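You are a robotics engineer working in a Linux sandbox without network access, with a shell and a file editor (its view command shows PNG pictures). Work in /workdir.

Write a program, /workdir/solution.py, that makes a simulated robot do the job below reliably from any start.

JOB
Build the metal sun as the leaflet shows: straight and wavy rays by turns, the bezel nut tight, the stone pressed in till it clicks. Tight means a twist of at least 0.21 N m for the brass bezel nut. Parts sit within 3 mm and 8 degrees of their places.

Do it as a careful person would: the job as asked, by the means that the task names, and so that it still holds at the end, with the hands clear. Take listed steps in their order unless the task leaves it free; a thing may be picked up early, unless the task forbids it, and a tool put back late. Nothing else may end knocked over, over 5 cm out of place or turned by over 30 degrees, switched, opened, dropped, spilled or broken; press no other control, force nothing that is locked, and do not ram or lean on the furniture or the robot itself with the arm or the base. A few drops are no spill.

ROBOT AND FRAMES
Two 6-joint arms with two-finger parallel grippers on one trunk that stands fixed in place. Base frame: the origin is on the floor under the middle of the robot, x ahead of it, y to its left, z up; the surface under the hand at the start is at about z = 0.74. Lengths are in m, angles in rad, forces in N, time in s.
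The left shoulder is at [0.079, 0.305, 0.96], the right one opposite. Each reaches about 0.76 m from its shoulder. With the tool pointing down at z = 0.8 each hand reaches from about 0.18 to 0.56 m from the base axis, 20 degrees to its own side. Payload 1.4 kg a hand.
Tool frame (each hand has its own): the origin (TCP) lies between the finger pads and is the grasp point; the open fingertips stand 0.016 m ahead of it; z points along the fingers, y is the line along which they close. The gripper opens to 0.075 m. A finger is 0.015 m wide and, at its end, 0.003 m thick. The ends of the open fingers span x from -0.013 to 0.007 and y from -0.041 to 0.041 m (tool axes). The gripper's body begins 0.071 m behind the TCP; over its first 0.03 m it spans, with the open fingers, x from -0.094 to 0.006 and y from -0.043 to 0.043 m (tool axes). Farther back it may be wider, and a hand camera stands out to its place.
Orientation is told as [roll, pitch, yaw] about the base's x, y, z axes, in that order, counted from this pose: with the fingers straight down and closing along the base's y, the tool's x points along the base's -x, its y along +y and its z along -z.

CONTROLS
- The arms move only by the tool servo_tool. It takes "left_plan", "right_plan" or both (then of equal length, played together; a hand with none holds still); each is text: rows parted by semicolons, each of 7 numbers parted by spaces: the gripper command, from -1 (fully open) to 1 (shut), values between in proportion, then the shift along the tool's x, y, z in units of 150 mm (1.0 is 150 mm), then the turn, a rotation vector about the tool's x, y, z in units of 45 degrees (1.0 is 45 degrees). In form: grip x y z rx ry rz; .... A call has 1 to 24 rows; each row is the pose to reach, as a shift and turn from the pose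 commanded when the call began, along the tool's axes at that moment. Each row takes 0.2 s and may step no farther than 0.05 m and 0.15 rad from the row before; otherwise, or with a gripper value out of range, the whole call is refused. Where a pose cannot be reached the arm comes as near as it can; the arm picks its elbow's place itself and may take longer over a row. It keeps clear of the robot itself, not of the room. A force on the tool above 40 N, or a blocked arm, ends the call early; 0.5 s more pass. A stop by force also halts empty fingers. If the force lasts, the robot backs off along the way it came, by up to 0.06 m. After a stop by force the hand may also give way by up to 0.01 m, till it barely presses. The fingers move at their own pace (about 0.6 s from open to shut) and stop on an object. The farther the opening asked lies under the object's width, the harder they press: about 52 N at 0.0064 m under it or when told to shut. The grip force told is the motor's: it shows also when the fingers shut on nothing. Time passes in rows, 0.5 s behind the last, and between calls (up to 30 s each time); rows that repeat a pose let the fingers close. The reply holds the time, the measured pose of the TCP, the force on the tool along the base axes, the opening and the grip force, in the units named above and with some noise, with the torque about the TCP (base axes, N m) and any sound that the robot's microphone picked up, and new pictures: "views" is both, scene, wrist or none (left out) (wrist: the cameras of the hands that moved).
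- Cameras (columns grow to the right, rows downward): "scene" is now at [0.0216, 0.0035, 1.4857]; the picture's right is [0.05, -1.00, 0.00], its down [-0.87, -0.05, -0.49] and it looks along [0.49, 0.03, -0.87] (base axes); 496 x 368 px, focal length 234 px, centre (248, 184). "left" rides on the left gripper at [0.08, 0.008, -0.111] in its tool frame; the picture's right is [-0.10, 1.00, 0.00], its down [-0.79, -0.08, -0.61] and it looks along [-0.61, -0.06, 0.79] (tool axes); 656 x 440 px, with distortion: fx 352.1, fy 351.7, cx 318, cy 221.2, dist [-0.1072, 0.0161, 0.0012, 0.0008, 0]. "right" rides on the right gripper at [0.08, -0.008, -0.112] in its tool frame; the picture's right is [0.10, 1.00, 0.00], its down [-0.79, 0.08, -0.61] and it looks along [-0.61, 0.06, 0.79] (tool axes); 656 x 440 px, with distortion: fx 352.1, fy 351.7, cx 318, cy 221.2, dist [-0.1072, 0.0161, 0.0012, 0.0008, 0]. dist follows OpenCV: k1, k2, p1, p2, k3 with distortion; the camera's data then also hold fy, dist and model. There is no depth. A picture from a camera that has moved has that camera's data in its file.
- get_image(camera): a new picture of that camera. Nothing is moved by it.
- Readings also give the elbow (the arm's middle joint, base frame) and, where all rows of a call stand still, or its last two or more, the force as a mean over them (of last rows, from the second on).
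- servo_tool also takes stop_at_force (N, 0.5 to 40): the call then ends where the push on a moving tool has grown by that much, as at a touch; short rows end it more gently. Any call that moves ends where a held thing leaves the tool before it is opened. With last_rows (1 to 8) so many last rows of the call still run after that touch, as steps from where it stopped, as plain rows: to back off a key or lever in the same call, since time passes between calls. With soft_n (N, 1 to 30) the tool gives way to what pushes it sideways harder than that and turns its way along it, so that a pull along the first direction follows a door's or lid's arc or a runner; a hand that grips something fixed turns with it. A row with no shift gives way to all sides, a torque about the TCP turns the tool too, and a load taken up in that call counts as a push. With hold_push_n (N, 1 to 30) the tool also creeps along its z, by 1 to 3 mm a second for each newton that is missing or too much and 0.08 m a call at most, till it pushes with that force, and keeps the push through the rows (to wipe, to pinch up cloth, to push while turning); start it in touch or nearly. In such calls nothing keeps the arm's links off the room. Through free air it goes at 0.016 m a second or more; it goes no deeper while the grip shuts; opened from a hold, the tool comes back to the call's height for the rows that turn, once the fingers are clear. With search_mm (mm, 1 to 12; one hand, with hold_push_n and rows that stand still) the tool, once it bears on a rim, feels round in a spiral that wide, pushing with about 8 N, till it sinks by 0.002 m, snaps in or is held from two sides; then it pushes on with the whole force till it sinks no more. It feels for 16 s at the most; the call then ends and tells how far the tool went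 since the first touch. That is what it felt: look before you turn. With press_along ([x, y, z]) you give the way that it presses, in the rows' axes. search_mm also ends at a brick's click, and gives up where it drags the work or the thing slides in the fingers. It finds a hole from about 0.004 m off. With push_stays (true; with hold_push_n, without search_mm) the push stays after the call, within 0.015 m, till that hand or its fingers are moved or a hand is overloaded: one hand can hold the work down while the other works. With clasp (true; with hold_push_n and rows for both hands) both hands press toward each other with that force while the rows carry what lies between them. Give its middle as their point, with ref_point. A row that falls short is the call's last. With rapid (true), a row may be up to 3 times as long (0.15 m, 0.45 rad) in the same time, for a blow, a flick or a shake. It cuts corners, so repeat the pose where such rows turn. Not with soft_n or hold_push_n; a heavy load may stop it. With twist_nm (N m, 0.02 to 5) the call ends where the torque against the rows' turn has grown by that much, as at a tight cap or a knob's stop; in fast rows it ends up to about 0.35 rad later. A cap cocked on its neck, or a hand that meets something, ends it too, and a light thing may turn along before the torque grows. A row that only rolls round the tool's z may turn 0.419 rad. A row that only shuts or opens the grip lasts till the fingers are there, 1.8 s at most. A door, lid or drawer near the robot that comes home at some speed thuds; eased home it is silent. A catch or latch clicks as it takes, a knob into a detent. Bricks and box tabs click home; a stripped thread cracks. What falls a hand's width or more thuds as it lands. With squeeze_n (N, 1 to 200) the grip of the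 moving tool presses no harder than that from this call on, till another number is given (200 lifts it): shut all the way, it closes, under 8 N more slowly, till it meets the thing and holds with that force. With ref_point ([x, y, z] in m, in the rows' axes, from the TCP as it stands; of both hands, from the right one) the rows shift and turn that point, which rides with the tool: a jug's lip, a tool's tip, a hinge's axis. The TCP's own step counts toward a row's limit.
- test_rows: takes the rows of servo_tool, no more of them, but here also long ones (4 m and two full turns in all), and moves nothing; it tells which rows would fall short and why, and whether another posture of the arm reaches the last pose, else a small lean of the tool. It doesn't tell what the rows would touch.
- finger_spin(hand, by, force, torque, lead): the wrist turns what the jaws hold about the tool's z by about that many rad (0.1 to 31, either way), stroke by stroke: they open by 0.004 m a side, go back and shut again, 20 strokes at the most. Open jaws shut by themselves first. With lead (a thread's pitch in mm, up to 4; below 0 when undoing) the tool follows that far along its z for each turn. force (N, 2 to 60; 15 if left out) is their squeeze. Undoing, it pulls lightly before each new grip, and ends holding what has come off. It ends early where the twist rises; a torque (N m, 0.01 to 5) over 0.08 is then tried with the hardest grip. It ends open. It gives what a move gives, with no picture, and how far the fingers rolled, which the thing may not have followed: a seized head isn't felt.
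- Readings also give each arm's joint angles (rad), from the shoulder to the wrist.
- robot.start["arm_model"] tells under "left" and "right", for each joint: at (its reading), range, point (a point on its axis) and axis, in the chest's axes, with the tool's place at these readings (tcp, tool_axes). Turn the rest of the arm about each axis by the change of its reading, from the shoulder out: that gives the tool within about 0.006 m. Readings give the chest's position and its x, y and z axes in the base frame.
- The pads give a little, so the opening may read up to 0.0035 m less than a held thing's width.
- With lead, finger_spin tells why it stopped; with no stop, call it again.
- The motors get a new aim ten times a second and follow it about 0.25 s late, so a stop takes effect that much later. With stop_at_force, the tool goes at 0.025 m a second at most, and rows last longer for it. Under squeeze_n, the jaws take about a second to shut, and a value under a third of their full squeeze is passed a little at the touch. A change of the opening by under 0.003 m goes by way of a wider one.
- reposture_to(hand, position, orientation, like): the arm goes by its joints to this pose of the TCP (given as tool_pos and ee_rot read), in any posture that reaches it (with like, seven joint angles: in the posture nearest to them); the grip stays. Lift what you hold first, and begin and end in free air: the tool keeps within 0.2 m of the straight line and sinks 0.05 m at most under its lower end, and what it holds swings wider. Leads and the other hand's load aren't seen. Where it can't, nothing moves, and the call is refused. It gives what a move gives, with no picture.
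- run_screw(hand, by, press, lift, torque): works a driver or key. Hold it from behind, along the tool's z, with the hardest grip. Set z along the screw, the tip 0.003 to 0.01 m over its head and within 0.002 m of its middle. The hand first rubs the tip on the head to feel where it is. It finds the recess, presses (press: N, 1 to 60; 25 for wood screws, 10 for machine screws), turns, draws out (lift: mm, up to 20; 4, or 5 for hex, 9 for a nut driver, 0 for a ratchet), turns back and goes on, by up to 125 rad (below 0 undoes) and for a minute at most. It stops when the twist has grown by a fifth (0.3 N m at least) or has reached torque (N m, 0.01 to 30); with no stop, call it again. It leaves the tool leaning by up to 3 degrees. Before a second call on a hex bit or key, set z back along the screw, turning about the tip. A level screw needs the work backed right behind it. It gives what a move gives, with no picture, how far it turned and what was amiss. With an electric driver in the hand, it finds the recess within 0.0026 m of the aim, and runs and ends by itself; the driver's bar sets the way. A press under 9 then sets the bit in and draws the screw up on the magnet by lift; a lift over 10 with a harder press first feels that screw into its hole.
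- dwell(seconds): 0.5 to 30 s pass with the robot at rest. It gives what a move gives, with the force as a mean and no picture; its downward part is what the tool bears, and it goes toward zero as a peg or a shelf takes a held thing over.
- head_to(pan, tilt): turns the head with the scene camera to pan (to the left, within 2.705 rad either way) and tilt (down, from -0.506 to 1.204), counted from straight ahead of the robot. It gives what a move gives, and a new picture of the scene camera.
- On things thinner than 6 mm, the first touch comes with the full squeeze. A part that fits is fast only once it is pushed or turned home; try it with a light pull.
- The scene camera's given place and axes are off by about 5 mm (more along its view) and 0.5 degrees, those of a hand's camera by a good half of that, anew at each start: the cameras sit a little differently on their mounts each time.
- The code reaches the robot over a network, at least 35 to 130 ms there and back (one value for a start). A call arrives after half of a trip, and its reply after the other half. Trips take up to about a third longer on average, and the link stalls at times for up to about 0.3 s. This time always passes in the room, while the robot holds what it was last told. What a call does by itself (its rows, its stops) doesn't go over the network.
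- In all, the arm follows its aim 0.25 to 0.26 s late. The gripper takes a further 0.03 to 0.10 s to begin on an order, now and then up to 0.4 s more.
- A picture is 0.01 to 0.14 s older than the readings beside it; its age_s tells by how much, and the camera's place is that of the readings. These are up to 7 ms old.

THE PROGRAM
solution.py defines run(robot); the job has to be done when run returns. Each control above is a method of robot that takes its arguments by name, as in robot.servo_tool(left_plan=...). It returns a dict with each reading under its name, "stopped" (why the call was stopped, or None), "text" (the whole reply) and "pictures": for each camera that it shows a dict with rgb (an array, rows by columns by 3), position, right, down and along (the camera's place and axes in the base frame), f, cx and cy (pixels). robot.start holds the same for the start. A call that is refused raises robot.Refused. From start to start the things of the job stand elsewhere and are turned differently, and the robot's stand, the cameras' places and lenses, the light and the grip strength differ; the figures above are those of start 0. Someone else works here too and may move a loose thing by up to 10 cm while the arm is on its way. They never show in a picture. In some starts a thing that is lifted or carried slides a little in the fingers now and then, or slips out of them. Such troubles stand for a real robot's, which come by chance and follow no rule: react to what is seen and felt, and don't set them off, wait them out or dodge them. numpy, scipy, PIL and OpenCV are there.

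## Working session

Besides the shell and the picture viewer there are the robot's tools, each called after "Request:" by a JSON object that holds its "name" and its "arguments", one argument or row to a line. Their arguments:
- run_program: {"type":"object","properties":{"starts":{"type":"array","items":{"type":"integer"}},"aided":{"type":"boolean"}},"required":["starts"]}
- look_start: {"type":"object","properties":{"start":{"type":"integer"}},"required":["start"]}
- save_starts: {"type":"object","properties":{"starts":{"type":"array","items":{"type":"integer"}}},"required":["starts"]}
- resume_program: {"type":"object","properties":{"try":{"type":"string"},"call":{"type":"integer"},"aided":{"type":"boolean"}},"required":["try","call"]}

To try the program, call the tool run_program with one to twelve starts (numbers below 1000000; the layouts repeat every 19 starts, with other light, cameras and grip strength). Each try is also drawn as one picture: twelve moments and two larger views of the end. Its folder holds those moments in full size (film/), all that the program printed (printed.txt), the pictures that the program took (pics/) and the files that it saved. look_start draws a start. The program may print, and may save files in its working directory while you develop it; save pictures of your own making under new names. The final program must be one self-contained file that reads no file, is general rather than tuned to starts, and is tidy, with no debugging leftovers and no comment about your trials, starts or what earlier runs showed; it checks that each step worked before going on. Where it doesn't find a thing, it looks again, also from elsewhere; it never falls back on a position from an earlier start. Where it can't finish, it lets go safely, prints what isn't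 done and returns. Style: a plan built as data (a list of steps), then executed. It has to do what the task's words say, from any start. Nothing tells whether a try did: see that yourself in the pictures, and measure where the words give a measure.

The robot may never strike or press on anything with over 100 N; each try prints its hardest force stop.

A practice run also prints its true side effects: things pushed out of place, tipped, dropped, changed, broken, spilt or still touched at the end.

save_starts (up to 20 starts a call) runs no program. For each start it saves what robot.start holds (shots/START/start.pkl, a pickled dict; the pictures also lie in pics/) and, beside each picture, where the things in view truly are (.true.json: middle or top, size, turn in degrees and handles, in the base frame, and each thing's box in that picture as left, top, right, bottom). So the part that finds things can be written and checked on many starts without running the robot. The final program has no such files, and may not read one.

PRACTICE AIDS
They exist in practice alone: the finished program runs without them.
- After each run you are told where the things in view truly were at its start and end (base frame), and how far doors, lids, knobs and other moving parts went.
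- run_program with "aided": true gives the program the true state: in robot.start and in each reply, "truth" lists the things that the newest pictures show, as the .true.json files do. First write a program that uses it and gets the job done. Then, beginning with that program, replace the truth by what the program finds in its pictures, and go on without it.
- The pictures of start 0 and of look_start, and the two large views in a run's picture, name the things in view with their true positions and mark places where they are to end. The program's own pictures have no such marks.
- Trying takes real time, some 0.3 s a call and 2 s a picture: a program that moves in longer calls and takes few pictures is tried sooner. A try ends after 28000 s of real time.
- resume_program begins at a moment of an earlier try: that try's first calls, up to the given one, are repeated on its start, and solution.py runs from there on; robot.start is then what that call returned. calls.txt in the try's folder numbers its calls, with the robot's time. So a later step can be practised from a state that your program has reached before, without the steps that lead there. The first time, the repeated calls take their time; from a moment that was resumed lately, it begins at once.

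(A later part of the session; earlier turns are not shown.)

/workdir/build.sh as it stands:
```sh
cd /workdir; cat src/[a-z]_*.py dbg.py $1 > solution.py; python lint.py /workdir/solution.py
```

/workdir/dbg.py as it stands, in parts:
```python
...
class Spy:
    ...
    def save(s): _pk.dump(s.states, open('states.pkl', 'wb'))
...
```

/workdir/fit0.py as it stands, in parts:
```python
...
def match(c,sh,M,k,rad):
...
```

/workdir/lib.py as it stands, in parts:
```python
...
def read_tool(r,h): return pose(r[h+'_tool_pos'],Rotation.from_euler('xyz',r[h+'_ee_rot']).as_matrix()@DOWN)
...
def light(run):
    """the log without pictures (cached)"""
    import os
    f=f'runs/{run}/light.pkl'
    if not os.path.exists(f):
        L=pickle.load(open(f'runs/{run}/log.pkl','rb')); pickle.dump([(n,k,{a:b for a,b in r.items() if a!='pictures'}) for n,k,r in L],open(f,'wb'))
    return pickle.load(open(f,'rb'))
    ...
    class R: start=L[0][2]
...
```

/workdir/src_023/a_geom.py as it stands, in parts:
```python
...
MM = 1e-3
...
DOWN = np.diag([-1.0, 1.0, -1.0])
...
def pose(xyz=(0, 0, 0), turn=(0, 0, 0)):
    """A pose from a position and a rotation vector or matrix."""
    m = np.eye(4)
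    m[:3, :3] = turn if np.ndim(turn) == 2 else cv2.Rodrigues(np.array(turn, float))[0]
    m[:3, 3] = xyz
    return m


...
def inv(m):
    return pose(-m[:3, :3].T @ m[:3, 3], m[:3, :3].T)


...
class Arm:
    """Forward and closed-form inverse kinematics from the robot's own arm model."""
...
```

View /workdir/v/a.png

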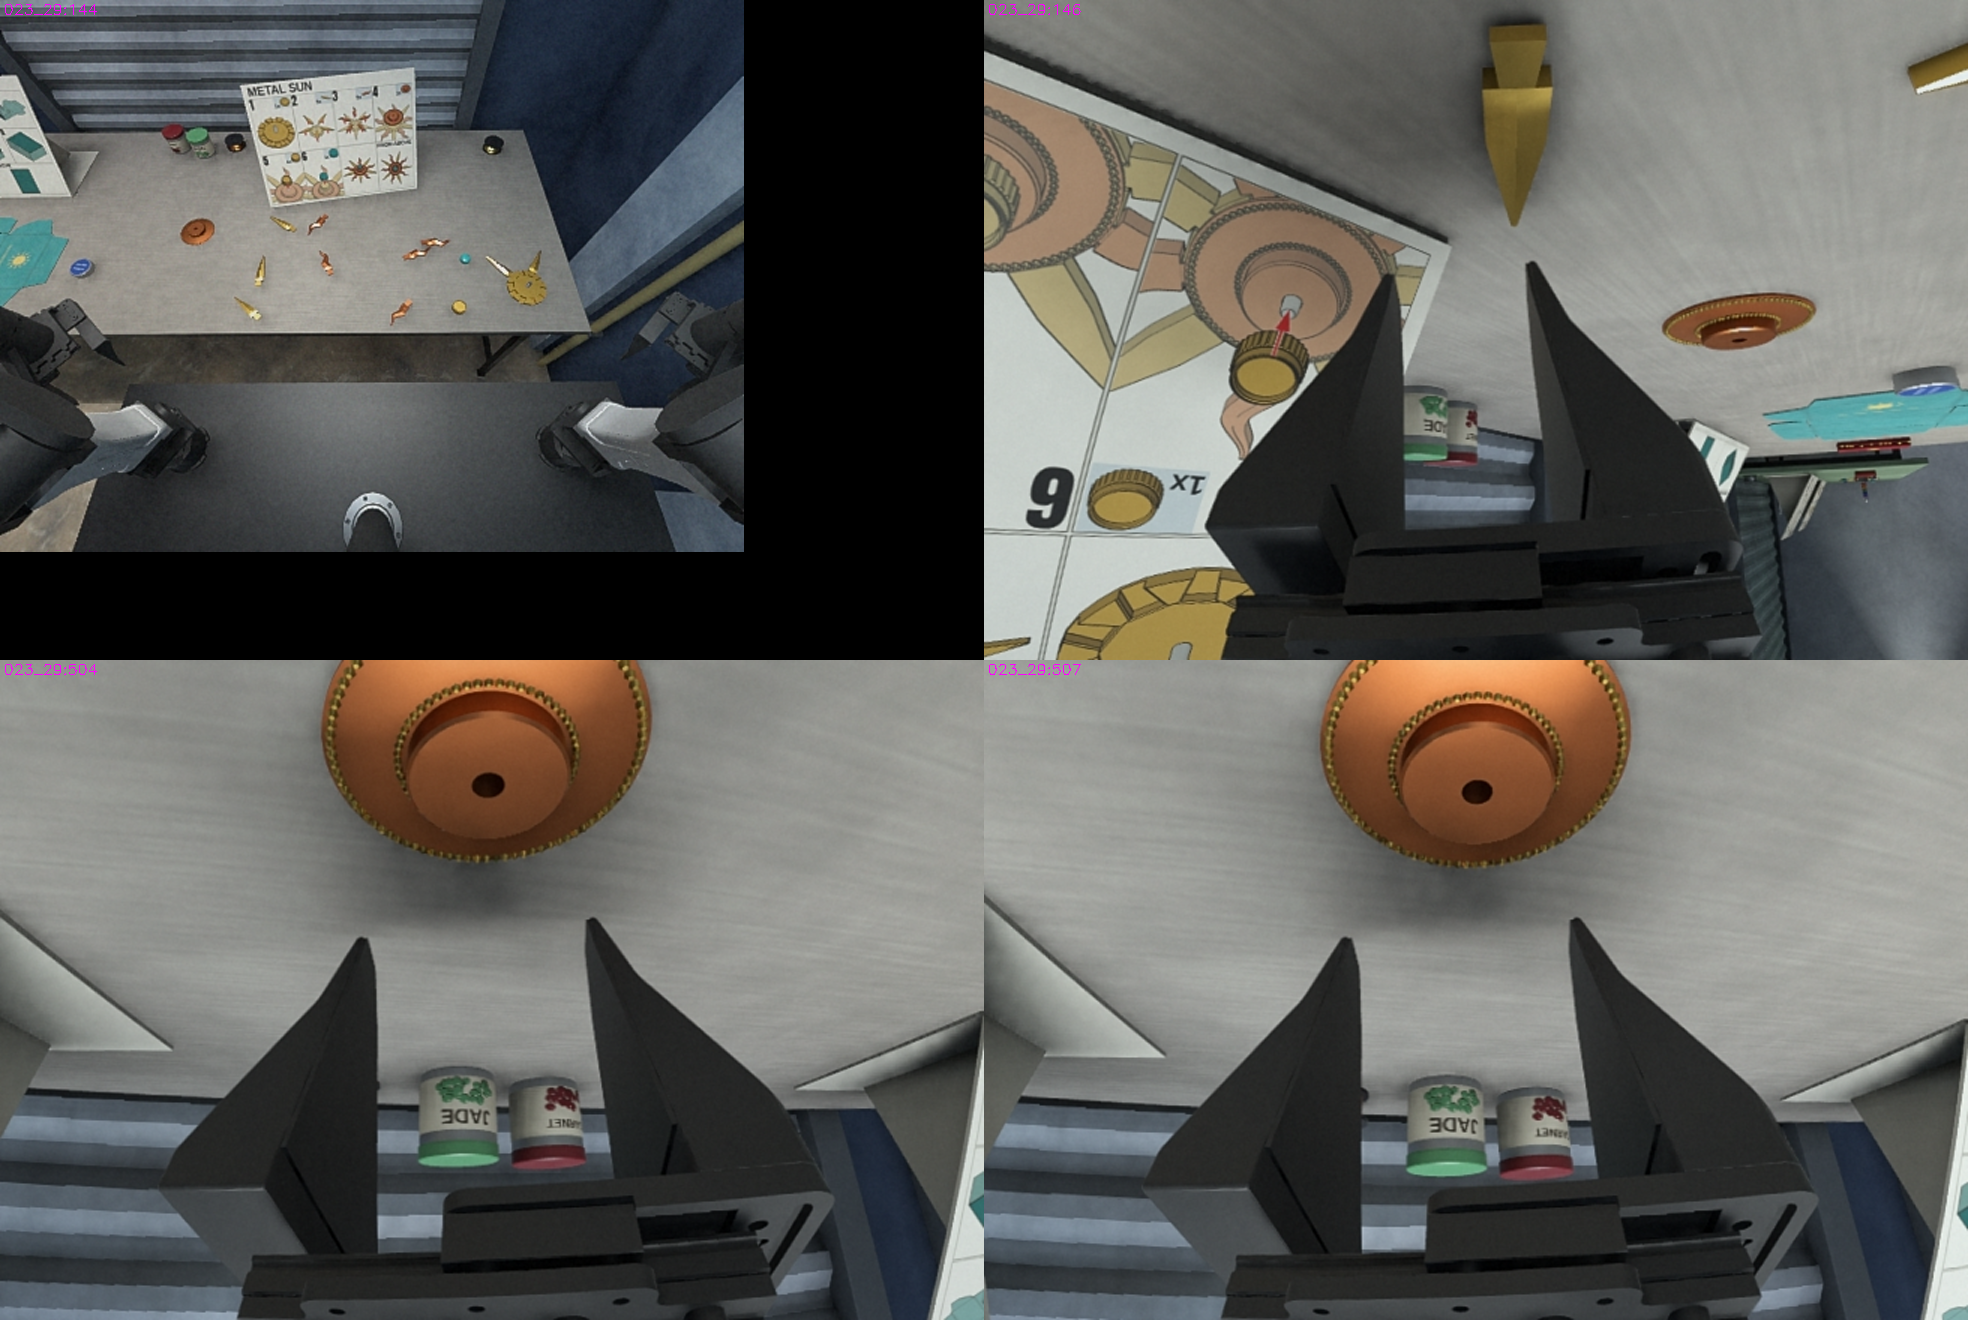

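```bash
cd /workdir && cat > t31.py <<'E'
from lib import *
import re,os
rows=[]
for d in sorted(glob.glob('runs/023_start*'))+sorted(glob.glob('runs/022_start*')):
    run=d[5:]
    if not os.path.exists(d+'/log.pkl'): continue
    try: L=light(run)
    except Exception as e: print(run,e); continue
    pic=None
    for line in open(d+'/dbg.txt'):
        if line.startswith('# pic'): pic=int(line.split()[2])
        m=re.match(r'measure ([lr]) (\w+) \[(.*)\] ([\d.]+)',line)
        if m and pic<len(L):
            side={'l':'left','r':'right'}[m[1]]; v=np.array(m[3].split(),float)
            r=next(l[2] for l in L[pic::-1] if 'left_tool_pos' in l[2]); q=np.array(r[side+'_joint angles'])[Arm.JOINTS]
            rows.append((run,pic,m[1],m[2],v[2]-740,q,r[side+'_force'],float(m[4])))
for r in rows:
    if r[5][2]<0.85 or abs(r[4])>4: print(r[0],r[1],r[2],r[3],round(r[4],1),r[5].round(2),r[6],r[7])
print(len(rows))
E
./py t31.py
```

```text
023_start19 17 r straight 0.1 [ 0.26  1.07  0.79  0.95  1.37 -0.53] [-8.7, -1.6, -0.7] 0.9
023_start19 24 l straight 0.0 [0.53 1.07 0.79 0.93 1.57 0.  ] [-5.3, 3.3, -0.7] 0.93
023_start19 50 l straight 0.3 [ 0.74  1.24  0.65  1.24  1.55 -0.78] [1.7, -1.9, 1.0] 0.97
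023_start19 166 r straight -0.7 [ 0.23  1.16  0.83  0.74  1.09 -0.89] [-7.9, -1.8, -0.3] 0.9
023_start19 181 r straight -0.1 [0.19 1.22 0.74 1.16 1.54 1.95] [-4.5, -0.2, 0.1] 0.99
023_start19 407 r plate -0.2 [ 1.1   1.15  0.8   1.13  1.54 -1.73] [0.6, 1.6, 1.3] 0.89
023_start19 432 r nut 4.6 [-0.01  0.64  1.76  0.68  1.54 -1.26] [0.5, 0.3, 0.9] 0.75
023_start20 13 r wavy -1.4 [0.3  1.07 0.79 1.   1.76 0.53] [0.4, -0.5, 0.9] 0.93
023_start20 17 r straight -0.2 [ 0.33  1.11  0.74  0.88  1.3  -0.54] [1.2, 1.4, 0.4] 0.98
023_start20 58 l wavy -0.1 [0.22 1.1  0.82 0.74 1.56 0.03] [-5.9, 2.0, -0.4] 0.97
023_start20 73 r wavy -0.6 [ 0.24  1.06  0.82  0.94  1.56 -0.02] [-4.1, -0.8, 0.2] 0.92
023_start20 75 r wavy -1.0 [ 0.22  1.12  0.77  1.1   1.56 -0.02] [-3.5, -1.1, 0.0] 0.93
023_start20 81 r wavy -0.8 [ 0.22  1.05  0.82  1.12  1.56 -0.01] [-4.1, -0.8, -0.4] 0.96
023_start20 83 r wavy -0.2 [ 0.22  1.08  0.84  1.06  1.56 -0.01] [1.6, 0.0, 0.5] 0.97
023_start20 174 r straight 0.2 [0.43 1.18 0.74 1.16 1.76 1.22] [-0.4, 0.1, 0.5] 0.99
023_start20 218 r straight 0.1 [ 0.65  1.23  0.65  1.28  1.56 -1.8 ] [-2.7, -2.2, 1.0] 0.98
023_start20 252 l straight 0.2 [ 0.12  1.22  0.67  1.04  1.21 -0.96] [-0.5, 0.4, 0.8] 0.95
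023_start20 268 r straight 1.4 [ 0.62  1.15  0.82  1.2   1.56 -1.84] [-0.4, -0.5, 1.2] 0.87
023_start20 339 r wavy -0.5 [0.15 1.15 0.82 1.18 1.56 1.76] [0.7, 0.2, 0.5] 0.94
023_start20 787 r wavy 0.8 [0.81 1.19 0.7  1.14 1.74 0.95] [1.1, 0.9, 1.3] 0.95
023_start20 813 l wavy -0.3 [0.4  1.22 0.74 0.98 2.24 1.34] [0.7, -0.8, 0.6] 0.95
023_start20 862 l plate -0.1 [ 0.75  1.17  0.76  1.21  1.58 -1.68] [-0.4, 0.7, -1.6] 0.88
023_start21 11 r wavy 0.6 [ 0.5   1.07  0.8   1.28  1.58 -0.96] [-4.1, -2.5, 0.1] 0.95
023_start21 28 l straight -0.9 [0.11 1.05 0.84 1.28 1.57 0.01] [-5.3, 0.0, -0.4] 0.98
023_start21 30 l straight -0.2 [0.07 1.06 0.82 1.14 1.66 0.53] [4.3, -0.8, -0.9] 0.92
023_start21 51 l plate 0.2 [-0.45  1.16  0.78  1.22  1.58 -1.69] [-2.5, -1.1, -1.1] 0.91
023_start21 63 l straight -0.2 [ 0.2   1.17  0.8   1.2   1.57 -0.14] [-0.1, -0.5, -1.2] 0.98
023_start21 86 l straight -0.8 [ 0.19  1.18  0.77  1.22  1.57 -0.13] [0.2, 0.3, 0.5] 0.95
023_start21 212 r straight 0.1 [0.54 1.24 0.7  0.67 1.76 0.34] [-4.7, -2.5, 0.7] 0.93
023_start21 322 r wavy -0.1 [0.44 1.18 0.79 1.21 1.55 0.34] [-1.6, -0.7, 0.8] 0.94
023_start21 358 l wavy 0.0 [ 0.56  1.23  0.8   0.44  1.17 -0.37] [-5.0, 3.1, 0.6] 0.93
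023_start21 392 l plate -0.1 [-0.45  1.16  0.78  1.24  1.58 -1.67] [4.0, 2.5, 0.7] 0.92
023_start23 15 r wavy -0.3 [ 0.25  1.05  0.83  1.11  1.56 -0.  ] [-8.7, -2.9, -0.6] 0.95
023_start23 17 r straight -2.1 [0.35 1.12 0.71 0.98 1.56 0.  ] [-4.0, -1.3, 0.8] 0.83
023_start23 35 r wavy -0.1 [0.51 1.13 0.81 0.75 1.54 0.  ] [-5.1, -3.3, 0.1] 0.94
023_start23 55 r nut 0.8 [-0.04  1.23  0.68  1.27  1.55  1.86] [1.8, -0.3, -0.2] 0.95
023_start23 127 r straight 0.0 [0.36 1.33 0.45 0.95 1.65 0.26] [3.2, 2.0, -0.2] 0.81
023_start23 171 r straight 0.8 [ 0.59  1.14  0.83  0.82  1.33 -0.5 ] [-1.7, -0.8, 0.6] 0.85
023_start23 219 r straight 1.2 [ 0.9   1.21  0.71  0.95  1.25 -0.73] [3.9, 3.7, -0.2] 0.81
023_start23 339 r wavy -1.2 [ 0.25  1.21  0.69  1.16  1.37 -0.98] [-1.8, -0.2, -0.3] 0.92
023_start23 367 r wavy -0.3 [ 0.46  1.24  0.63  1.17  1.14 -1.24] [-3.3, -1.9, 0.2] 0.9
023_start23 369 r wavy 0.0 [ 0.54  1.25  0.57  1.18  1.4  -0.76] [-2.6, -1.4, -0.2] 0.91
023_start23 450 r nut 0.9 [-0.04  1.24  0.61  1.3   1.54  1.84] [0.3, -0.3, 0.9] 0.95
023_start25 9 r straight 0.4 [0.25 1.08 0.76 1.12 1.57 0.  ] [-3.6, -1.1, 0.1] 0.98
023_start25 23 l hub 0.0 [ 0.56  1.08  0.78  1.26  1.56 -0.  ] [-7.3, 4.7, -0.9] 1.0
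023_start25 27 l straight -0.2 [ 0.19  1.06  0.8   1.24  1.52 -0.93] [-6.7, 0.4, -1.0] 0.98
023_start25 31 l wavy -0.4 [-0.12  1.06  0.81  1.23  1.52  0.96] [-2.0, -0.9, 0.2] 0.98
023_start25 85 l straight -1.0 [ 0.12  1.17  0.79  1.15  1.52 -0.2 ] [-5.9, 0.9, -0.3] 0.98
023_start25 208 r straight 0.3 [ 0.19  1.13  0.83  0.96  1.21 -1.07] [2.0, 1.4, 0.8] 0.99
023_start25 323 l wavy 24.3 [ 0.52  1.29  0.61  0.65  1.03 -0.73] [-10.4, 4.6, 0.3] 0.58
023_start26 5 r stone 0.1 [0.03 1.09 0.77 0.94 1.56 0.  ] [-7.3, -0.5, -1.1] 0.93
023_start26 7 r wavy 0.5 [ 0.23  1.05  0.84  0.88  1.57 -0.  ] [2.4, 0.7, -0.3] 0.95
023_start26 36 r hub 0.0 [ 0.67  1.15  0.85  0.52  1.54 -0.02] [-4.6, -2.7, -0.2] 0.92
023_start26 62 r wavy 0.9 [0.28 1.16 0.82 1.14 1.56 0.99] [-0.3, 0.2, -1.1] 0.98
023_start26 66 r straight -0.2 [0.51 1.14 0.83 0.92 1.56 0.12] [-3.1, -2.1, 0.5] 0.94
023_start26 101 r straight -0.3 [0.5  1.28 0.73 0.32 1.69 0.16] [-5.8, -4.1, -0.7] 0.91
023_start26 115 r straight 3.8 [ 0.51  1.3   0.49  1.3   1.54 -1.91] [-6.9, -3.8, 0.6] 0.95
023_start26 118 r straight -8.7 [0.49 1.29 0.48 1.15 1.94 1.19] [6.0, 3.2, 0.1] 0.98
023_start26 121 r straight -8.5 [ 0.5   1.34  0.48  1.28  1.54 -1.92] [4.8, 1.5, -0.3] 0.97
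023_start26 162 r straight 2.6 [0.72 1.24 0.61 1.22 1.54 1.78] [-5.9, -4.8, -0.4] 0.99
023_start26 211 r straight -1.6 [0.73 1.24 0.63 1.23 1.54 1.78] [-5.4, -5.1, 0.1] 0.98
023_start26 252 r straight -0.7 [ 0.84  1.19  0.73  1.17  1.54 -1.93] [1.8, 1.9, 1.4] 0.99
023_start26 312 r wavy 0.0 [0.35 1.27 0.66 0.88 2.19 1.12] [-3.6, -1.5, -0.5] 0.89
023_start26 715 r stone 1.3 [0.03 1.25 0.65 0.78 1.55 0.03] [-6.9, -0.4, -0.1] 0.85
023_start27 11 r wavy -0.4 [0.37 1.02 0.84 0.92 1.57 0.  ] [-5.7, -1.8, -0.8] 0.98
023_start27 18 l wavy 0.3 [0.49 1.06 0.82 1.21 1.72 1.01] [5.9, -2.6, -0.5] 0.97
023_start27 32 l plate 0.3 [-0.24  1.09  0.85  0.64  1.55  0.01] [-5.2, -1.8, -0.2] 0.91
023_start27 44 l plate -0.2 [-0.23  1.13  0.85  0.6   1.55  0.  ] [-5.0, -0.8, -0.2] 0.91
023_start27 87 l wavy -0.3 [0.15 1.18 0.76 1.08 1.68 0.65] [-0.4, 0.0, 0.7] 0.99
023_start27 207 l straight -1.1 [ 0.45  1.32  0.53  0.92  1.5  -0.09] [3.9, -1.6, -0.1] 0.97
023_start27 253 l straight 2.3 [ 0.83  1.19  0.75  1.25  1.55 -0.83] [-0.8, 1.8, 1.3] 0.96
023_start27 442 l wavy 1.5 [ 0.58  1.14  0.82  1.06  1.41 -0.68] [0.0, 0.1, 1.5] 0.98
023_start27 469 l wavy -0.4 [ 1.06  1.38  0.34  1.46  1.55 -0.77] [1.0, -1.7, 0.7] 0.97
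023_start27 503 l wavy -10.9 [ 0.62  1.44  0.46  0.58  1.2  -0.35] [4.8, -4.0, -1.8] 0.55
023_start27 507 r wavy 0.2 [ 0.44  1.21  0.7   1.22  1.55 -1.7 ] [1.8, 0.8, 0.9] 0.93
023_start27 511 l wavy -0.5 [ 0.61  1.39  0.52  0.54  1.23 -0.31] [1.3, -1.0, 0.1] 0.96
023_start27 526 l wavy 2.2 [0.56 1.2  0.73 1.25 1.55 0.88] [1.7, -0.9, 0.4] 0.97
023_start27 551 l plate -0.1 [-0.22  1.39  0.51  0.62  1.62  0.1 ] [7.9, 1.6, -1.6] 0.83
023_start27 567 l plate 3.8 [-0.15  1.28  0.57  1.34  1.57 -1.7 ] [5.1, 1.2, 0.4] 0.93
023_start27 589 l nut 2.4 [0.82 1.2  0.74 1.24 1.55 1.75] [-3.4, 4.6, 1.0] 0.94
023_start29 36 r wavy -0.1 [ 0.26  1.15  0.7   1.15  1.57 -0.  ] [5.2, 0.7, 0.8] 0.99
023_start29 44 r wavy -0.5 [ 0.26  1.12  0.77  1.13  1.58 -0.02] [2.3, 1.1, 0.6] 0.97
023_start29 66 r hub 0.0 [ 0.53  1.22  0.74  0.52  1.58 -0.  ] [-5.5, -3.0, 0.9] 0.89
023_start29 109 r straight -1.5 [0.09 1.29 0.57 1.03 1.88 0.74] [4.2, 0.3, 0.4] 0.8
023_start29 146 l straight -26.7 [0.21 1.33 0.52 1.17 2.09 1.16] [4.7, -0.7, 0.4] 0.85
023_start29 152 l straight -0.2 [ 0.18  1.26  0.7   1.22  1.56 -1.95] [-1.5, 1.5, 0.6] 0.91
023_start29 155 l straight 0.3 [0.22 1.31 0.47 1.15 2.09 1.15] [-6.7, 2.3, -0.2] 0.93
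023_start29 340 r wavy -0.9 [0.18 1.18 0.76 1.24 1.59 1.7 ] [0.0, -0.7, 1.0] 0.93
023_start29 406 l wavy 0.4 [0.33 1.18 0.76 1.27 1.55 0.7 ] [1.4, -0.6, 0.9] 0.96
023_start29 417 l wavy 0.9 [0.64 1.18 0.73 1.29 1.56 1.7 ] [-4.2, 3.9, -1.6] 0.99
023_start29 504 l plate -20.7 [-0.29  1.29  0.58  0.96  1.56  0.02] [8.2, 2.9, 0.3] 0.56
023_start29 507 l plate -15.9 [-0.29  1.45  0.29  1.18  1.56  0.02] [2.5, 1.2, -1.3] 0.66
023_start29 526 l plate -0.2 [-0.31  1.29  0.59  0.75  1.51 -0.08] [-5.3, -2.5, 0.9] 0.84
023_start30 28 l wavy 0.2 [ 0.16  1.05  0.85  1.27  1.55 -0.  ] [-3.5, 0.4, 0.5] 0.98
023_start30 262 r straight 0.4 [0.88 1.12 0.83 1.09 1.74 0.95] [-0.7, -0.4, 1.5] 0.99
023_start31 5 r stone 0.1 [-0.    1.06  0.8   1.13  1.49 -0.5 ] [-5.7, 0.5, 0.0] 0.85
023_start31 24 l straight -0.9 [0.04 1.07 0.78 1.2  1.73 1.01] [-8.6, 0.0, -1.0] 0.89
023_start31 28 l wavy -0.1 [-0.13  1.09  0.75  0.95  1.57 -0.  ] [-5.9, -0.3, -0.6] 0.94
023_start31 43 r wavy 0.7 [ 0.42  1.11  0.82  0.71  1.58 -0.  ] [-4.6, -1.8, 0.5] 0.98
023_start31 215 l straight 1.8 [ 0.72  1.18  0.78  1.18  1.58 -1.68] [0.7, -1.3, 1.0] 0.96
023_start31 292 l wavy 0.5 [-0.16  1.26  0.56  1.19  1.18 -1.3 ] [0.0, 0.0, 0.9] 0.95
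023_start31 327 l wavy 0.7 [ 0.95  1.3   0.46  1.14  1.55 -0.14] [-3.4, 6.8, 0.0] 0.97
023_start31 348 l wavy -0.1 [ 0.59  1.23  0.77  0.51  1.24 -0.42] [-2.2, 1.0, 0.8] 0.97
023_start31 363 l wavy 0.3 [ 0.89  1.14  0.83  1.15  1.58 -1.17] [0.1, 1.0, 0.5] 0.96
023_start31 414 r nut 5.7 [0.13 0.45 2.07 0.58 1.57 1.06] [-0.1, -0.8, 1.4] 0.86
023_start31 619 r stone -0.1 [-0.08  1.13  0.84  1.15  1.58  1.48] [-1.3, 0.0, -0.5] 0.93
023_start33 7 r stone -1.3 [ 0.17  1.08  0.81  0.77  1.58 -0.  ] [-8.9, -1.0, -1.9] 0.98
023_start33 17 l wavy -0.2 [0.58 1.04 0.84 1.24 1.56 0.01] [-1.6, 1.9, -0.2] 0.98
023_start33 25 l straight 0.0 [-0.1   1.09  0.77  1.28  1.56  0.98] [-4.7, -0.3, -0.5] 0.85
023_start33 33 l plate 0.6 [-0.57  1.1   0.71  1.17  1.46 -0.49] [-3.1, -2.7, 0.5] 0.96
023_start33 61 l wavy -0.1 [0.08 1.1  0.8  1.06 1.55 0.  ] [-5.5, 1.1, -0.1] 0.93
023_start33 69 l straight -0.2 [-0.12  1.16  0.79  1.16  1.56  0.79] [-0.3, 0.0, 0.8] 0.94
023_start33 82 l wavy -0.3 [0.01 1.14 0.84 1.15 1.56 1.76] [-0.6, 1.1, 0.9] 0.9
023_start33 492 l straight 1.3 [ 0.5   1.29  0.49  1.19  1.4  -0.74] [2.8, -1.0, 0.4] 0.96
023_start33 519 l straight 0.0 [0.4  1.18 0.77 0.76 1.56 0.07] [-4.2, 1.7, 0.3] 1.0
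023_start33 544 l straight 0.2 [-0.14  1.24  0.72  0.69  2.09  0.85] [0.3, 0.9, 0.5] 0.79
023_start33 708 r wavy -0.2 [0.31 1.21 0.71 1.24 1.58 2.  ] [0.4, -0.7, 0.9] 0.96
023_start33 950 r stone 0.0 [ 0.15  1.32  0.57  0.56  1.49 -0.13] [0.9, 0.3, 1.7] 0.89
023_start35 18 l wavy -0.3 [0.56 1.09 0.72 1.16 1.65 0.5 ] [-4.7, 2.8, -1.0] 0.99
023_start35 20 l hub 0.1 [ 0.37  1.08  0.78  1.26  1.56 -0.96] [8.2, -3.0, 0.2] 0.95
023_start35 156 l straight 0.6 [ 1.    1.13  0.83  1.14  1.54 -0.6 ] [-0.1, 0.4, 1.1] 0.91
023_start35 243 l wavy -0.7 [ 0.56  1.24  0.62  1.19  1.34 -1.27] [5.6, -3.8, 0.1] 0.88
022_start0 26 l wavy 1.0 [0.36 1.05 0.79 1.1  1.56 0.01] [3.1, -1.2, 0.1] 0.95
022_start0 62 l straight 0.3 [ 0.75  1.23  0.64  1.26  1.57 -0.79] [-2.5, 2.4, 1.0] 0.97
022_start0 298 r straight -16.7 [0.25 1.26 0.66 1.2  1.56 1.98] [7.2, 1.3, -1.1] 0.96
022_start0 302 r straight -0.3 [0.25 1.24 0.67 1.19 1.55 1.98] [1.1, 0.6, 0.2] 0.98
022_start0 336 r straight 0.2 [1.04 1.25 0.64 1.2  1.55 0.  ] [-3.6, -5.3, -0.5] 0.92
022_start0 518 r wavy -0.7 [ 1.05  1.25  0.66  1.19  1.56 -1.68] [0.5, 1.9, 0.4] 0.92
022_start0 566 r plate -1.5 [ 1.1   1.17  0.78  1.14  1.56 -1.74] [-0.7, -2.5, 1.0] 0.84
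022_start13 9 r wavy -0.4 [-0.02  1.06  0.81  1.29  1.56 -0.  ] [-8.4, 0.1, -1.1] 1.0
022_start13 11 r wavy 0.4 [ 0.05  1.06  0.82  1.13  1.47 -0.52] [4.3, 0.6, -1.1] 0.94
022_start13 24 l wavy -0.3 [0.55 1.07 0.79 0.99 1.75 0.55] [-4.8, 2.8, -1.3] 0.93
022_start13 32 l wavy -0.4 [ 0.34  1.07  0.79  1.27  1.57 -0.93] [-3.9, 1.7, -0.1] 0.89
022_start13 36 r wavy 0.1 [0.07 1.15 0.71 1.13 1.55 0.02] [-7.7, -0.2, -0.5] 0.97
022_start13 45 l straight -0.5 [0.23 1.1  0.8  1.05 1.56 0.  ] [-8.3, 2.1, 0.7] 0.99
022_start13 54 r straight 0.1 [0.09 1.15 0.74 0.78 1.55 0.02] [-4.1, -0.7, 1.0] 0.98
022_start13 106 r wavy -0.1 [0.08 1.19 0.76 1.03 1.64 0.44] [1.5, -0.4, 1.0] 0.98
022_start13 114 r wavy 0.3 [ 0.21  1.22  0.69  1.18  1.36 -1.14] [-0.4, 0.0, -1.2] 0.88
022_start13 168 r straight -0.4 [0.11 1.24 0.67 0.86 1.65 0.26] [-2.5, 0.2, 0.7] 0.99
022_start13 221 r straight -0.5 [ 0.77  1.22  0.69  1.26  1.56 -0.93] [-3.7, -2.6, -0.1] 0.95
022_start13 246 l straight -0.2 [0.16 1.2  0.73 1.2  1.56 1.4 ] [1.2, 0.7, 1.2] 0.95
022_start13 346 r wavy -0.4 [0.16 1.1  0.73 1.16 1.56 0.04] [-5.4, -0.8, -0.2] 0.99
022_start13 376 l wavy 0.0 [ 0.42  1.18  0.83  0.64  1.24 -0.57] [-1.5, 0.0, 0.6] 0.95
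022_start13 472 l plate -0.1 [0.54 1.14 0.83 1.17 1.57 1.78] [0.9, -1.6, -0.9] 0.85
022_start13 476 r plate -0.2 [ 0.69  1.18  0.75  1.24  1.56 -1.78] [-2.1, -2.8, 0.8] 0.89
022_start13 659 r stone 0.2 [-0.15  1.37  0.51  0.6   1.66  0.16] [2.4, 0.3, 0.2] 0.86
022_start14 18 l wavy -0.4 [0.56 1.07 0.8  1.26 1.56 0.01] [-4.9, 2.2, -0.5] 0.95
022_start14 22 l hub -0.1 [ 0.24  1.07  0.78  1.16  1.41 -1.  ] [0.0, -1.4, 0.6] 0.96
022_start14 24 l wavy 0.5 [0.14 1.08 0.83 0.74 1.55 0.03] [6.1, -1.2, -0.3] 0.96
022_start14 32 l straight 0.0 [-0.24  1.07  0.79  0.89  1.55  0.03] [-5.1, -1.0, -0.5] 1.0
022_start14 62 l straight 0.5 [-0.12  1.2   0.73  1.19  1.56  0.76] [-3.3, -0.3, 1.0] 0.96
022_start14 85 l wavy 0.3 [0.01 1.27 0.6  1.26 1.55 1.64] [3.8, 0.3, -0.4] 0.87
022_start14 119 l hub 0.2 [ 0.48  1.25  0.61  1.28  1.55 -1.66] [1.8, -1.8, 0.2] 0.93
022_start14 208 l straight -0.6 [-0.13  1.25  0.69  0.71  2.1   0.84] [-2.3, 0.1, 0.4] 0.71
022_start14 246 r straight 0.3 [0.61 1.25 0.69 0.66 1.71 0.22] [-4.3, -3.7, 1.3] 0.9
022_start14 258 l straight 1.6 [0.7  1.22 0.69 1.21 1.54 1.78] [1.2, 0.1, 0.5] 0.84
022_start14 391 r wavy -0.3 [ 0.4   1.29  0.51  1.25  1.42 -0.99] [3.3, 2.2, 0.1] 0.91
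022_start14 451 l wavy 0.6 [ 0.37  1.16  0.8   1.21  1.35 -1.66] [0.2, 0.4, -1.6] 0.93
022_start14 457 l wavy -0.8 [ 0.37  1.16  0.78  1.23  1.34 -1.69] [-6.0, 1.2, -0.1] 0.88
022_start14 532 l nut 0.9 [ 0.74  1.16  0.81  1.17  1.54 -1.73] [-0.9, 1.0, 0.0] 0.88
022_start14 692 r stone -0.4 [ 0.16  1.33  0.54  0.58  1.5  -0.08] [1.0, 0.6, 0.9] 0.91
022_start15 11 r straight 0.0 [ 0.25  1.09  0.75  1.14  1.25 -1.08] [-4.1, -0.5, 0.2] 0.93
022_start15 17 r wavy -0.9 [ 0.55  1.03  0.85  1.13  1.46 -0.5 ] [-3.6, -2.4, -0.5] 0.93
022_start15 33 l plate -0.3 [0.01 1.06 0.81 1.13 1.53 0.  ] [-3.3, 0.0, 1.1] 0.9
022_start15 172 r straight 0.0 [0.32 1.12 0.75 1.12 1.54 0.  ] [4.0, 0.9, 1.2] 0.97
022_start15 277 l wavy 0.1 [ 0.39  1.18  0.78  0.8   1.46 -0.16] [-1.7, 0.7, 2.0] 0.97
022_start15 306 r wavy 0.2 [ 0.59  1.19  0.73  1.24  1.54 -1.53] [0.3, -0.6, 0.3] 0.82
022_start15 326 l wavy 0.4 [ 0.64  1.16  0.82  1.    1.44 -0.33] [-1.4, 0.5, 1.0] 0.98
022_start17 12 r wavy 0.1 [ 0.38  1.07  0.8   0.94  1.56 -0.  ] [-2.7, -0.7, 0.3] 0.98
022_start17 36 r wavy 0.1 [0.37 1.11 0.79 0.91 1.56 0.01] [-5.3, -2.4, 0.3] 0.98
022_start17 125 l straight 1.0 [ 0.88  1.14  0.83  1.15  1.56 -1.54] [0.4, -0.7, 1.2] 0.84
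022_start17 219 r straight 0.1 [ 0.23  1.38  0.51  0.52  1.25 -0.31] [3.0, 0.4, 0.7] 0.99
022_start17 230 l straight 1.0 [0.73 1.19 0.74 1.2  1.56 1.44] [-3.0, 2.7, 0.9] 0.94
022_start17 326 l wavy -0.2 [ 0.35  1.26  0.67  0.67  1.07 -0.68] [-1.6, 1.3, 0.7] 0.95
022_start17 424 l wavy 0.6 [-0.21  1.15  0.85  0.84  1.07 -0.98] [-2.5, -0.7, -0.4] 0.94
022_start18 7 r stone -1.0 [-0.03  1.05  0.8   1.14  1.66  0.5 ] [1.9, -0.1, 0.4] 0.96
022_start18 17 r straight 0.5 [ 0.32  1.08  0.78  1.01  1.38 -0.55] [-4.7, -1.1, -0.2] 0.97
022_start18 19 r hub 0.3 [0.56 1.1  0.72 1.16 1.56 0.01] [1.4, 0.0, 0.3] 0.97
022_start18 30 l wavy 0.3 [0.12 1.09 0.76 1.04 1.76 0.54] [-6.8, 0.4, 0.5] 0.97
022_start18 72 r hub 0.1 [ 0.65  1.18  0.72  1.26  1.56 -1.71] [-1.6, -1.8, 0.6] 0.94
022_start18 292 l straight -1.1 [ 0.23  1.19  0.74  1.26  1.61 -1.01] [-0.7, 0.2, 0.7] 1.0
022_start18 445 l wavy -1.1 [ 0.09  1.19  0.71  1.14  1.44 -0.86] [0.9, 0.0, 1.8] 0.95
022_start18 715 r stone -1.0 [-0.11  1.15  0.82  1.2   1.57  1.78] [-3.6, -0.2, 0.4] 0.95
022_start3 18 l wavy -0.1 [0.47 1.07 0.79 0.99 1.75 0.53] [3.7, -2.7, -0.3] 0.9
022_start3 40 l wavy -0.7 [ 0.15  1.04  0.84  1.07  1.57 -0.02] [-4.1, 0.5, -0.6] 0.98
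022_start3 78 l wavy -0.6 [0.08 1.14 0.84 1.14 1.57 1.36] [-1.2, -0.7, 0.8] 0.9
022_start3 162 l straight 0.6 [ 0.51  1.14  0.84  0.74  1.46 -0.26] [2.2, -0.8, 0.2] 0.88
022_start3 261 l wavy -0.4 [ 0.4   1.16  0.81  0.73  1.52 -0.1 ] [1.7, 0.0, 1.2] 0.97
022_start3 285 l wavy 0.9 [ 0.89  1.29  0.55  1.29  1.56 -2.  ] [-1.8, 2.1, -0.1] 0.9
022_start5 15 r wavy 0.0 [0.36 1.05 0.83 1.07 1.57 0.  ] [-5.2, -1.9, -0.7] 0.96
022_start5 23 l straight 1.1 [0.57 1.06 0.81 1.29 1.56 0.01] [-1.9, 2.0, -0.2] 0.98
022_start5 29 l wavy -0.9 [0.04 1.08 0.77 0.97 1.56 0.  ] [-4.9, 0.2, 0.0] 0.93
022_start5 44 r straight -0.1 [ 0.21  1.04  0.83  1.07  1.57 -0.  ] [-5.1, -0.3, -0.1] 0.97
022_start5 46 r hub 0.1 [ 0.53  1.23  0.68  0.62  1.57 -0.  ] [-3.5, -1.9, -0.1] 0.93
022_start5 187 r straight 0.9 [0.8  1.14 0.83 1.13 1.57 0.06] [1.1, 1.6, 0.8] 0.97
022_start5 223 r straight 0.2 [0.79 1.15 0.82 1.14 1.57 0.05] [0.1, -0.1, 2.0] 0.95
022_start5 339 r wavy 0.6 [0.97 1.18 0.77 0.87 1.87 0.71] [-2.7, -4.4, -0.7] 0.95
022_start5 368 l wavy -0.2 [ 0.05  1.35  0.42  0.95  1.56 -0.  ] [6.4, -0.3, 0.0] 0.93
022_start6 23 l hub -0.1 [ 0.54  1.04  0.85  1.23  1.56 -0.  ] [-4.2, 3.1, 0.4] 0.99
022_start6 27 l straight 0.1 [ 0.16  1.09  0.76  1.25  1.52 -0.93] [-6.2, 1.1, -0.6] 1.0
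022_start6 115 l straight 0.8 [ 0.12  1.2   0.77  1.15  1.52 -0.17] [-1.5, -0.4, -0.7] 0.93
022_start6 154 l straight 2.1 [ 0.89  1.23  0.66  1.04  1.4  -0.63] [-5.8, 6.5, -0.3] 0.98
022_start6 335 l wavy 28.5 [ 0.52  1.3   0.57  0.66  1.02 -0.72] [-9.6, 5.0, 1.2] 0.56
022_start6 344 r wavy 0.6 [ 0.45  1.04  0.83  1.09  1.58 -0.04] [-4.2, -0.2, -0.2] 0.97
022_start6 459 r nut 5.4 [ 0.72  0.67  1.73  0.74  1.58 -1.2 ] [-0.1, -0.2, -0.9] 0.69
022_start8 18 l wavy 0.6 [ 0.48  1.09  0.76  1.15  1.58 -0.  ] [0.9, -0.9, 0.4] 0.97
022_start8 22 l wavy 0.0 [ 0.16  1.07  0.78  1.16  1.55 -0.  ] [4.4, -0.8, 0.9] 0.97
022_start8 32 l plate 0.3 [-0.23  1.14  0.73  0.7   1.55  0.  ] [-9.0, -2.1, -0.2] 0.89
022_start8 64 l wavy -0.5 [0.16 1.14 0.83 1.05 1.68 0.64] [-7.3, 2.1, 0.7] 0.97
022_start8 217 l straight 0.5 [ 0.83  1.18  0.77  1.24  1.55 -0.74] [1.6, -2.8, 0.7] 0.98
022_start8 257 l straight -1.0 [ 0.45  1.24  0.65  0.86  1.5  -0.13] [3.8, 0.0, -0.8] 0.99
022_start8 559 l wavy 0.7 [ 0.49  1.25  0.6   1.23  1.38 -1.04] [0.8, -0.2, 0.9] 0.94
022_start8 631 l wavy -0.4 [ 1.08  1.31  0.43  1.41  1.55 -0.87] [0.4, -1.3, 0.3] 0.99
022_start8 683 l wavy 0.5 [ 0.73  1.21  0.7   1.27  1.56 -0.25] [2.2, -3.6, 1.7] 0.96
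022_start8 716 l plate -5.6 [-0.21  1.29  0.59  0.59  1.64  0.08] [2.0, 1.1, 1.5] 0.77
022_start8 728 l plate 0.6 [-0.19  1.25  0.6   1.33  1.57 -1.76] [3.5, 0.2, -0.6] 0.91
022_start9 101 r straight -0.2 [ 0.21  1.21  0.74  0.89  1.12 -0.86] [-0.6, 1.1, 1.2] 0.85
022_start9 139 r straight -0.8 [ 0.62  1.19  0.74  1.26  1.59 -0.94] [0.2, -0.2, 1.1] 0.8
022_start9 180 l straight -2.0 [0.24 1.26 0.63 1.01 2.1  1.17] [1.7, -1.1, 0.5] 0.77
022_start9 282 r wavy -0.6 [0.08 1.19 0.74 1.25 1.59 1.49] [0.8, -1.2, 2.3] 0.94
1223
```

```bash
cd /workdir && cat > t32.py <<'E'
from lib import *
for run,pics in (('023_start29',(144,146,152,155,504,507,518,526)),('023_start25',(208,323)),('023_start26',(115,118,121)),('022_start0',(298,302))):
    L=pickle.load(open(f'runs/{run}/log.pkl','rb'))
    for i in pics:
        side,d=list(L[i][2]['pictures'].items())[0]
        if side=='scene': continue
        r=next(l[2] for l in L[i::-1] if 'left_tool_pos' in l[2]); nxt=next(l[2] for l in L[i+1:] if 'left_tool_pos' in l[2])
        cam=pose(d['position'],np.transpose([d['right'],d['down'],d['along']])); cam[:3,:3]=Rotation.from_matrix(cam[:3,:3]).as_matrix()
        d0=L[0][2]['pictures'][side]; c0=pose(d0['position'],Rotation.from_matrix(np.transpose([d0['right'],d0['down'],d0['along']])).as_matrix())
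        M=inv(read_tool(L[0][2],side))@c0; T=cam@inv(M); R=read_tool(r,side)
        print(run,i,'moved',((T-R)[:3,3]*1e3).round(1),(Rotation.from_matrix(T[:3,:3]@R[:3,:3].T).as_rotvec()*1e3).round(),'age',d.get('age_s'),r['clock'],L[i][2].get('clock'),r[side+'_force'],r[side+'_moment'], [k for k in L[i][2] if k not in('pictures','truth','text')])
    del L
E
./py t32.py
```

```text
023_start29 146 moved [ 0.3  0.4 -0.4] [ 2. -2. -1.] age 0.026 304.1 None [4.7, -0.7, 0.4] [-0.02, 0.1, -0.02] ['stopped', 'taken']
023_start29 152 moved [-1.3 -0.1  0.2] [ 0. -1. -1.] age 0.045 323.3 None [-1.5, 1.5, 0.6] [0.0, 0.02, 0.02] ['stopped', 'taken']
023_start29 155 moved [-0.7  0.4  0.5] [ 2.  1. -1.] age 0.048 332.6 None [-6.7, 2.3, -0.2] [-0.01, -0.01, -0.02] ['stopped', 'taken']
023_start29 504 moved [ 0.4  0.2 -1.4] [ 1. -4. -1.] age 0.044 1067.5 None [8.2, 2.9, 0.3] [-0.02, 0.11, 0.02] ['stopped', 'taken']
023_start29 507 moved [4.1 1.7 2.8] [  6. -19.  -2.] age 0.048 1071.2 None [2.5, 1.2, -1.3] [-0.05, 0.05, -0.02] ['stopped', 'taken']
023_start29 518 moved [0.3 0.4 0.2] [ 1. -1.  0.] age 0.052 1096.8 None [6.2, 1.8, 1.5] [-0.04, 0.06, 0.02] ['stopped', 'taken']
023_start29 526 moved [-0.2  0.1  0.4] [ 1. -2. -1.] age 0.054 1111.8 None [-5.3, -2.5, 0.9] [0.01, -0.05, 0.05] ['stopped', 'taken']
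023_start25 208 moved [-0.3  0.5  0.3] [1. 2. 0.] age 0.03 431.3 None [2.0, 1.4, 0.8] [-0.02, 0.02, -0.04] ['stopped', 'taken']
023_start25 323 moved [-1.9  1.9 -0.7] [ 3.  5. -1.] age 0.038 689.6 None [-10.4, 4.6, 0.3] [-0.02, -0.09, 0.02] ['stopped', 'taken']
023_start26 115 moved [0.9 2.2 1.5] [ 4. -9. -0.] age 0.107 245.6 None [-6.9, -3.8, 0.6] [0.02, -0.04, -0.04] ['stopped', 'taken']
023_start26 118 moved [-0.8 -0.3 -0.2] [-0.  2. -0.] age 0.107 254.3 None [6.0, 3.2, 0.1] [-0.03, 0.09, 0.05] ['stopped', 'taken']
023_start26 121 moved [-0.1  1.5  0.4] [ 0. -3.  1.] age 0.098 262.8 None [4.8, 1.5, -0.3] [-0.04, 0.05, -0.01] ['stopped', 'taken']
022_start0 298 moved [-1.7 -0.3 -0.8] [3. 4. 0.] age 0.048 732.9 None [7.2, 1.3, -1.1] [0.03, 0.08, 0.04] ['stopped', 'taken']
022_start0 302 moved [-1.  -0.  -0.2] [ 4.  0. -1.] age 0.047 739.2 None [1.1, 0.6, 0.2] [-0.04, 0.01, -0.05] ['stopped', 'taken']
```

```bash
cd /workdir && cat > x10.py <<'E'

def _run(robot):
    def look(): robot.get_image(camera='left')
    R=Rotation.from_euler('xyz',robot.start['left_ee_rot']).as_matrix()@DOWN
    def go(*v):
        d=R.T@np.array(v)*MM/.15
        robot.servo_tool(left_plan='; '.join('0.04 %f %f %f 0 0 0'%tuple(d*t) for t in (.5,1,1)))
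        look()
    look(); robot.dwell(seconds=.5); look(); robot.dwell(seconds=2); look()
    go(0,0,5); go(0,0,-5); go(-5,0,0); go(-5,0,0); go(-10,0,0); go(10,0,0); go(5,0,0); go(5,0,0); go(5,0,0); robot.dwell(seconds=2); look(); go(-5,0,0)
E
sh build.sh x10.py; sed -n 143,149p runs/023_start29/calls.txt | cut -c1-120
```

```text
143 297.9 s servo_tool
144 299.0 s head_to
145 304.1 s servo_tool
146 304.2 s get_image
147 308.1 s servo_tool
148 312.1 s servo_tool
149 313.2 s head_to
```

Request:
{"name": "resume_program", "arguments": {
  "try": "023_start29",
  "call": 145,
  "aided": true
}}

```text
start 29: the program crashed; ended at 304 s after 0 calls; force stops 0; side effects: none; picture: runs/024_start29/film.png
truly, at the start (base frame, m): sun hub middle [0.597, 0.027, 0.754], turned 102.0 degrees; straight brass ray middle [0.362, 0.295, 0.745], turned 52.0 degrees; wavy copper ray middle [0.587, -0.155, 0.745], turned -75.0 degrees; straight brass ray middle [0.432, -0.201, 0.745], turned -97.0 degrees; wavy copper ray middle [0.486, 0.117, 0.745], turned 22.0 degrees; straight brass ray middle [0.611, 0.242, 0.745], turned 57.0 degrees; wavy copper ray middle [0.347, -0.065, 0.745], turned 138.0 degrees; straight brass ray middle [0.606, -0.268, 0.745], turned 138.0 degrees; wavy copper ray middle [0.609, 0.148, 0.745], turned 140.0 degrees; straight brass ray middle [0.463, 0.278, 0.745], turned -1.0 degrees; wavy copper ray middle [0.513, -0.117, 0.745], turned -70.0 degrees; copper face plate middle [0.59, 0.469, 0.747], turned 53.0 degrees; brass bezel nut middle [0.491, -0.326, 0.748], turned 50.0 degrees; turquoise centre stone middle [0.494, -0.237, 0.748], turned -89.0 degrees; polish tin middle [0.47, 0.725, 0.748], turned -98.0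 degrees
truly, at the end (base frame, m): sun hub middle [0.413, -0.375, 0.754], turned 7.0 degrees; straight brass ray middle [0.362, 0.295, 0.745], turned 52.0 degrees; wavy copper ray middle [0.548, -0.167, 0.745], turned -89.0 degrees; straight brass ray middle [0.48, -0.412, 0.745], turned -29.0 degrees; wavy copper ray middle [0.486, 0.117, 0.745], turned 22.0 degrees; straight brass ray middle [0.611, 0.242, 0.745], turned 57.0 degrees; wavy copper ray middle [0.347, -0.065, 0.745], turned 138.0 degrees; straight brass ray middle [0.468, -0.323, 0.745], turned 43.0 degrees; wavy copper ray middle [0.609, 0.148, 0.745], turned 140.0 degrees; straight brass ray middle [0.463, 0.278, 0.745], turned -1.0 degrees; wavy copper ray middle [0.513, -0.117, 0.745], turned -70.0 degrees; copper face plate middle [0.59, 0.469, 0.747], turned 53.0 degrees; brass bezel nut middle [0.359, -0.204, 0.748], turned -132.0 degrees; turquoise centre stone middle [0.494, -0.237, 0.748], turned -89.0 degrees; leaflet middle [0.798, 0.091, 0.873], turned -80.0 degrees; copper wire spool middle [0.93, 0.43, 0.753], turned 90.0 degrees
truly, parts that move: teal mailer lid flap turns from 90 (shut) to 0 (open) degrees: -0 at the start, -0 to -0 on the way, -0 at the end
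Traceback (most recent call last):
  File "solution.py", line 1976, in run
    left = build(shop)
  File "solution.py", line 1964, in build
    Hand.note("=====", step.title, shop.robot.mark(shop, step.title))
                                   ~~~~~~~~~~~~~~~^^^^^^^^^^^^^^^^^^
TypeError: Robot.__getattr__.<locals>.call() takes 0 positional arguments but 2 were given
```

```bash
cd /workdir && cat >> x10.py <<'E'
def run(robot):
    robot=Spy(robot)
    try: _run(robot)
    finally: robot.save()
E
sh build.sh x10.py
```

```text
(no output)
```

Request:
{"name": "resume_program", "arguments": {
  "try": "023_start29",
  "call": 145,
  "aided": true
}}

```text
start 29: the program ran to its end; ended at 324 s after 27 calls; force stops 0; side effects: none; picture: runs/025_start29/film.png
truly, at the start (base frame, m): sun hub middle [0.597, 0.027, 0.754], turned 102.0 degrees; straight brass ray middle [0.362, 0.295, 0.745], turned 52.0 degrees; wavy copper ray middle [0.587, -0.155, 0.745], turned -75.0 degrees; straight brass ray middle [0.432, -0.201, 0.745], turned -97.0 degrees; wavy copper ray middle [0.486, 0.117, 0.745], turned 22.0 degrees; straight brass ray middle [0.611, 0.242, 0.745], turned 57.0 degrees; wavy copper ray middle [0.347, -0.065, 0.745], turned 138.0 degrees; straight brass ray middle [0.606, -0.268, 0.745], turned 138.0 degrees; wavy copper ray middle [0.609, 0.148, 0.745], turned 140.0 degrees; straight brass ray middle [0.463, 0.278, 0.745], turned -1.0 degrees; wavy copper ray middle [0.513, -0.117, 0.745], turned -70.0 degrees; copper face plate middle [0.59, 0.469, 0.747], turned 53.0 degrees; brass bezel nut middle [0.491, -0.326, 0.748], turned 50.0 degrees; turquoise centre stone middle [0.494, -0.237, 0.748], turned -89.0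 degrees; polish tin middle [0.47, 0.725, 0.748], turned -98.0 degrees
truly, at the end (base frame, m): sun hub middle [0.413, -0.375, 0.754], turned 7.0 degrees; straight brass ray middle [0.362, 0.295, 0.745], turned 52.0 degrees; wavy copper ray middle [0.548, -0.167, 0.745], turned -89.0 degrees; straight brass ray middle [0.48, -0.412, 0.745], turned -29.0 degrees; wavy copper ray middle [0.486, 0.117, 0.745], turned 22.0 degrees; straight brass ray middle [0.611, 0.242, 0.745], turned 57.0 degrees; wavy copper ray middle [0.347, -0.065, 0.745], turned 138.0 degrees; straight brass ray middle [0.468, -0.323, 0.745], turned 43.0 degrees; wavy copper ray middle [0.609, 0.148, 0.745], turned 140.0 degrees; straight brass ray middle [0.463, 0.278, 0.745], turned -1.0 degrees; wavy copper ray middle [0.513, -0.117, 0.745], turned -70.0 degrees; copper face plate middle [0.59, 0.469, 0.747], turned 53.0 degrees; brass bezel nut middle [0.359, -0.204, 0.748], turned -132.0 degrees; turquoise centre stone middle [0.494, -0.237, 0.748], turned -89.0 degrees; leaflet middle [0.798, 0.091, 0.873], turned -80.0 degrees; copper wire spool middle [0.93, 0.43, 0.753], turned 90.0 degrees
```

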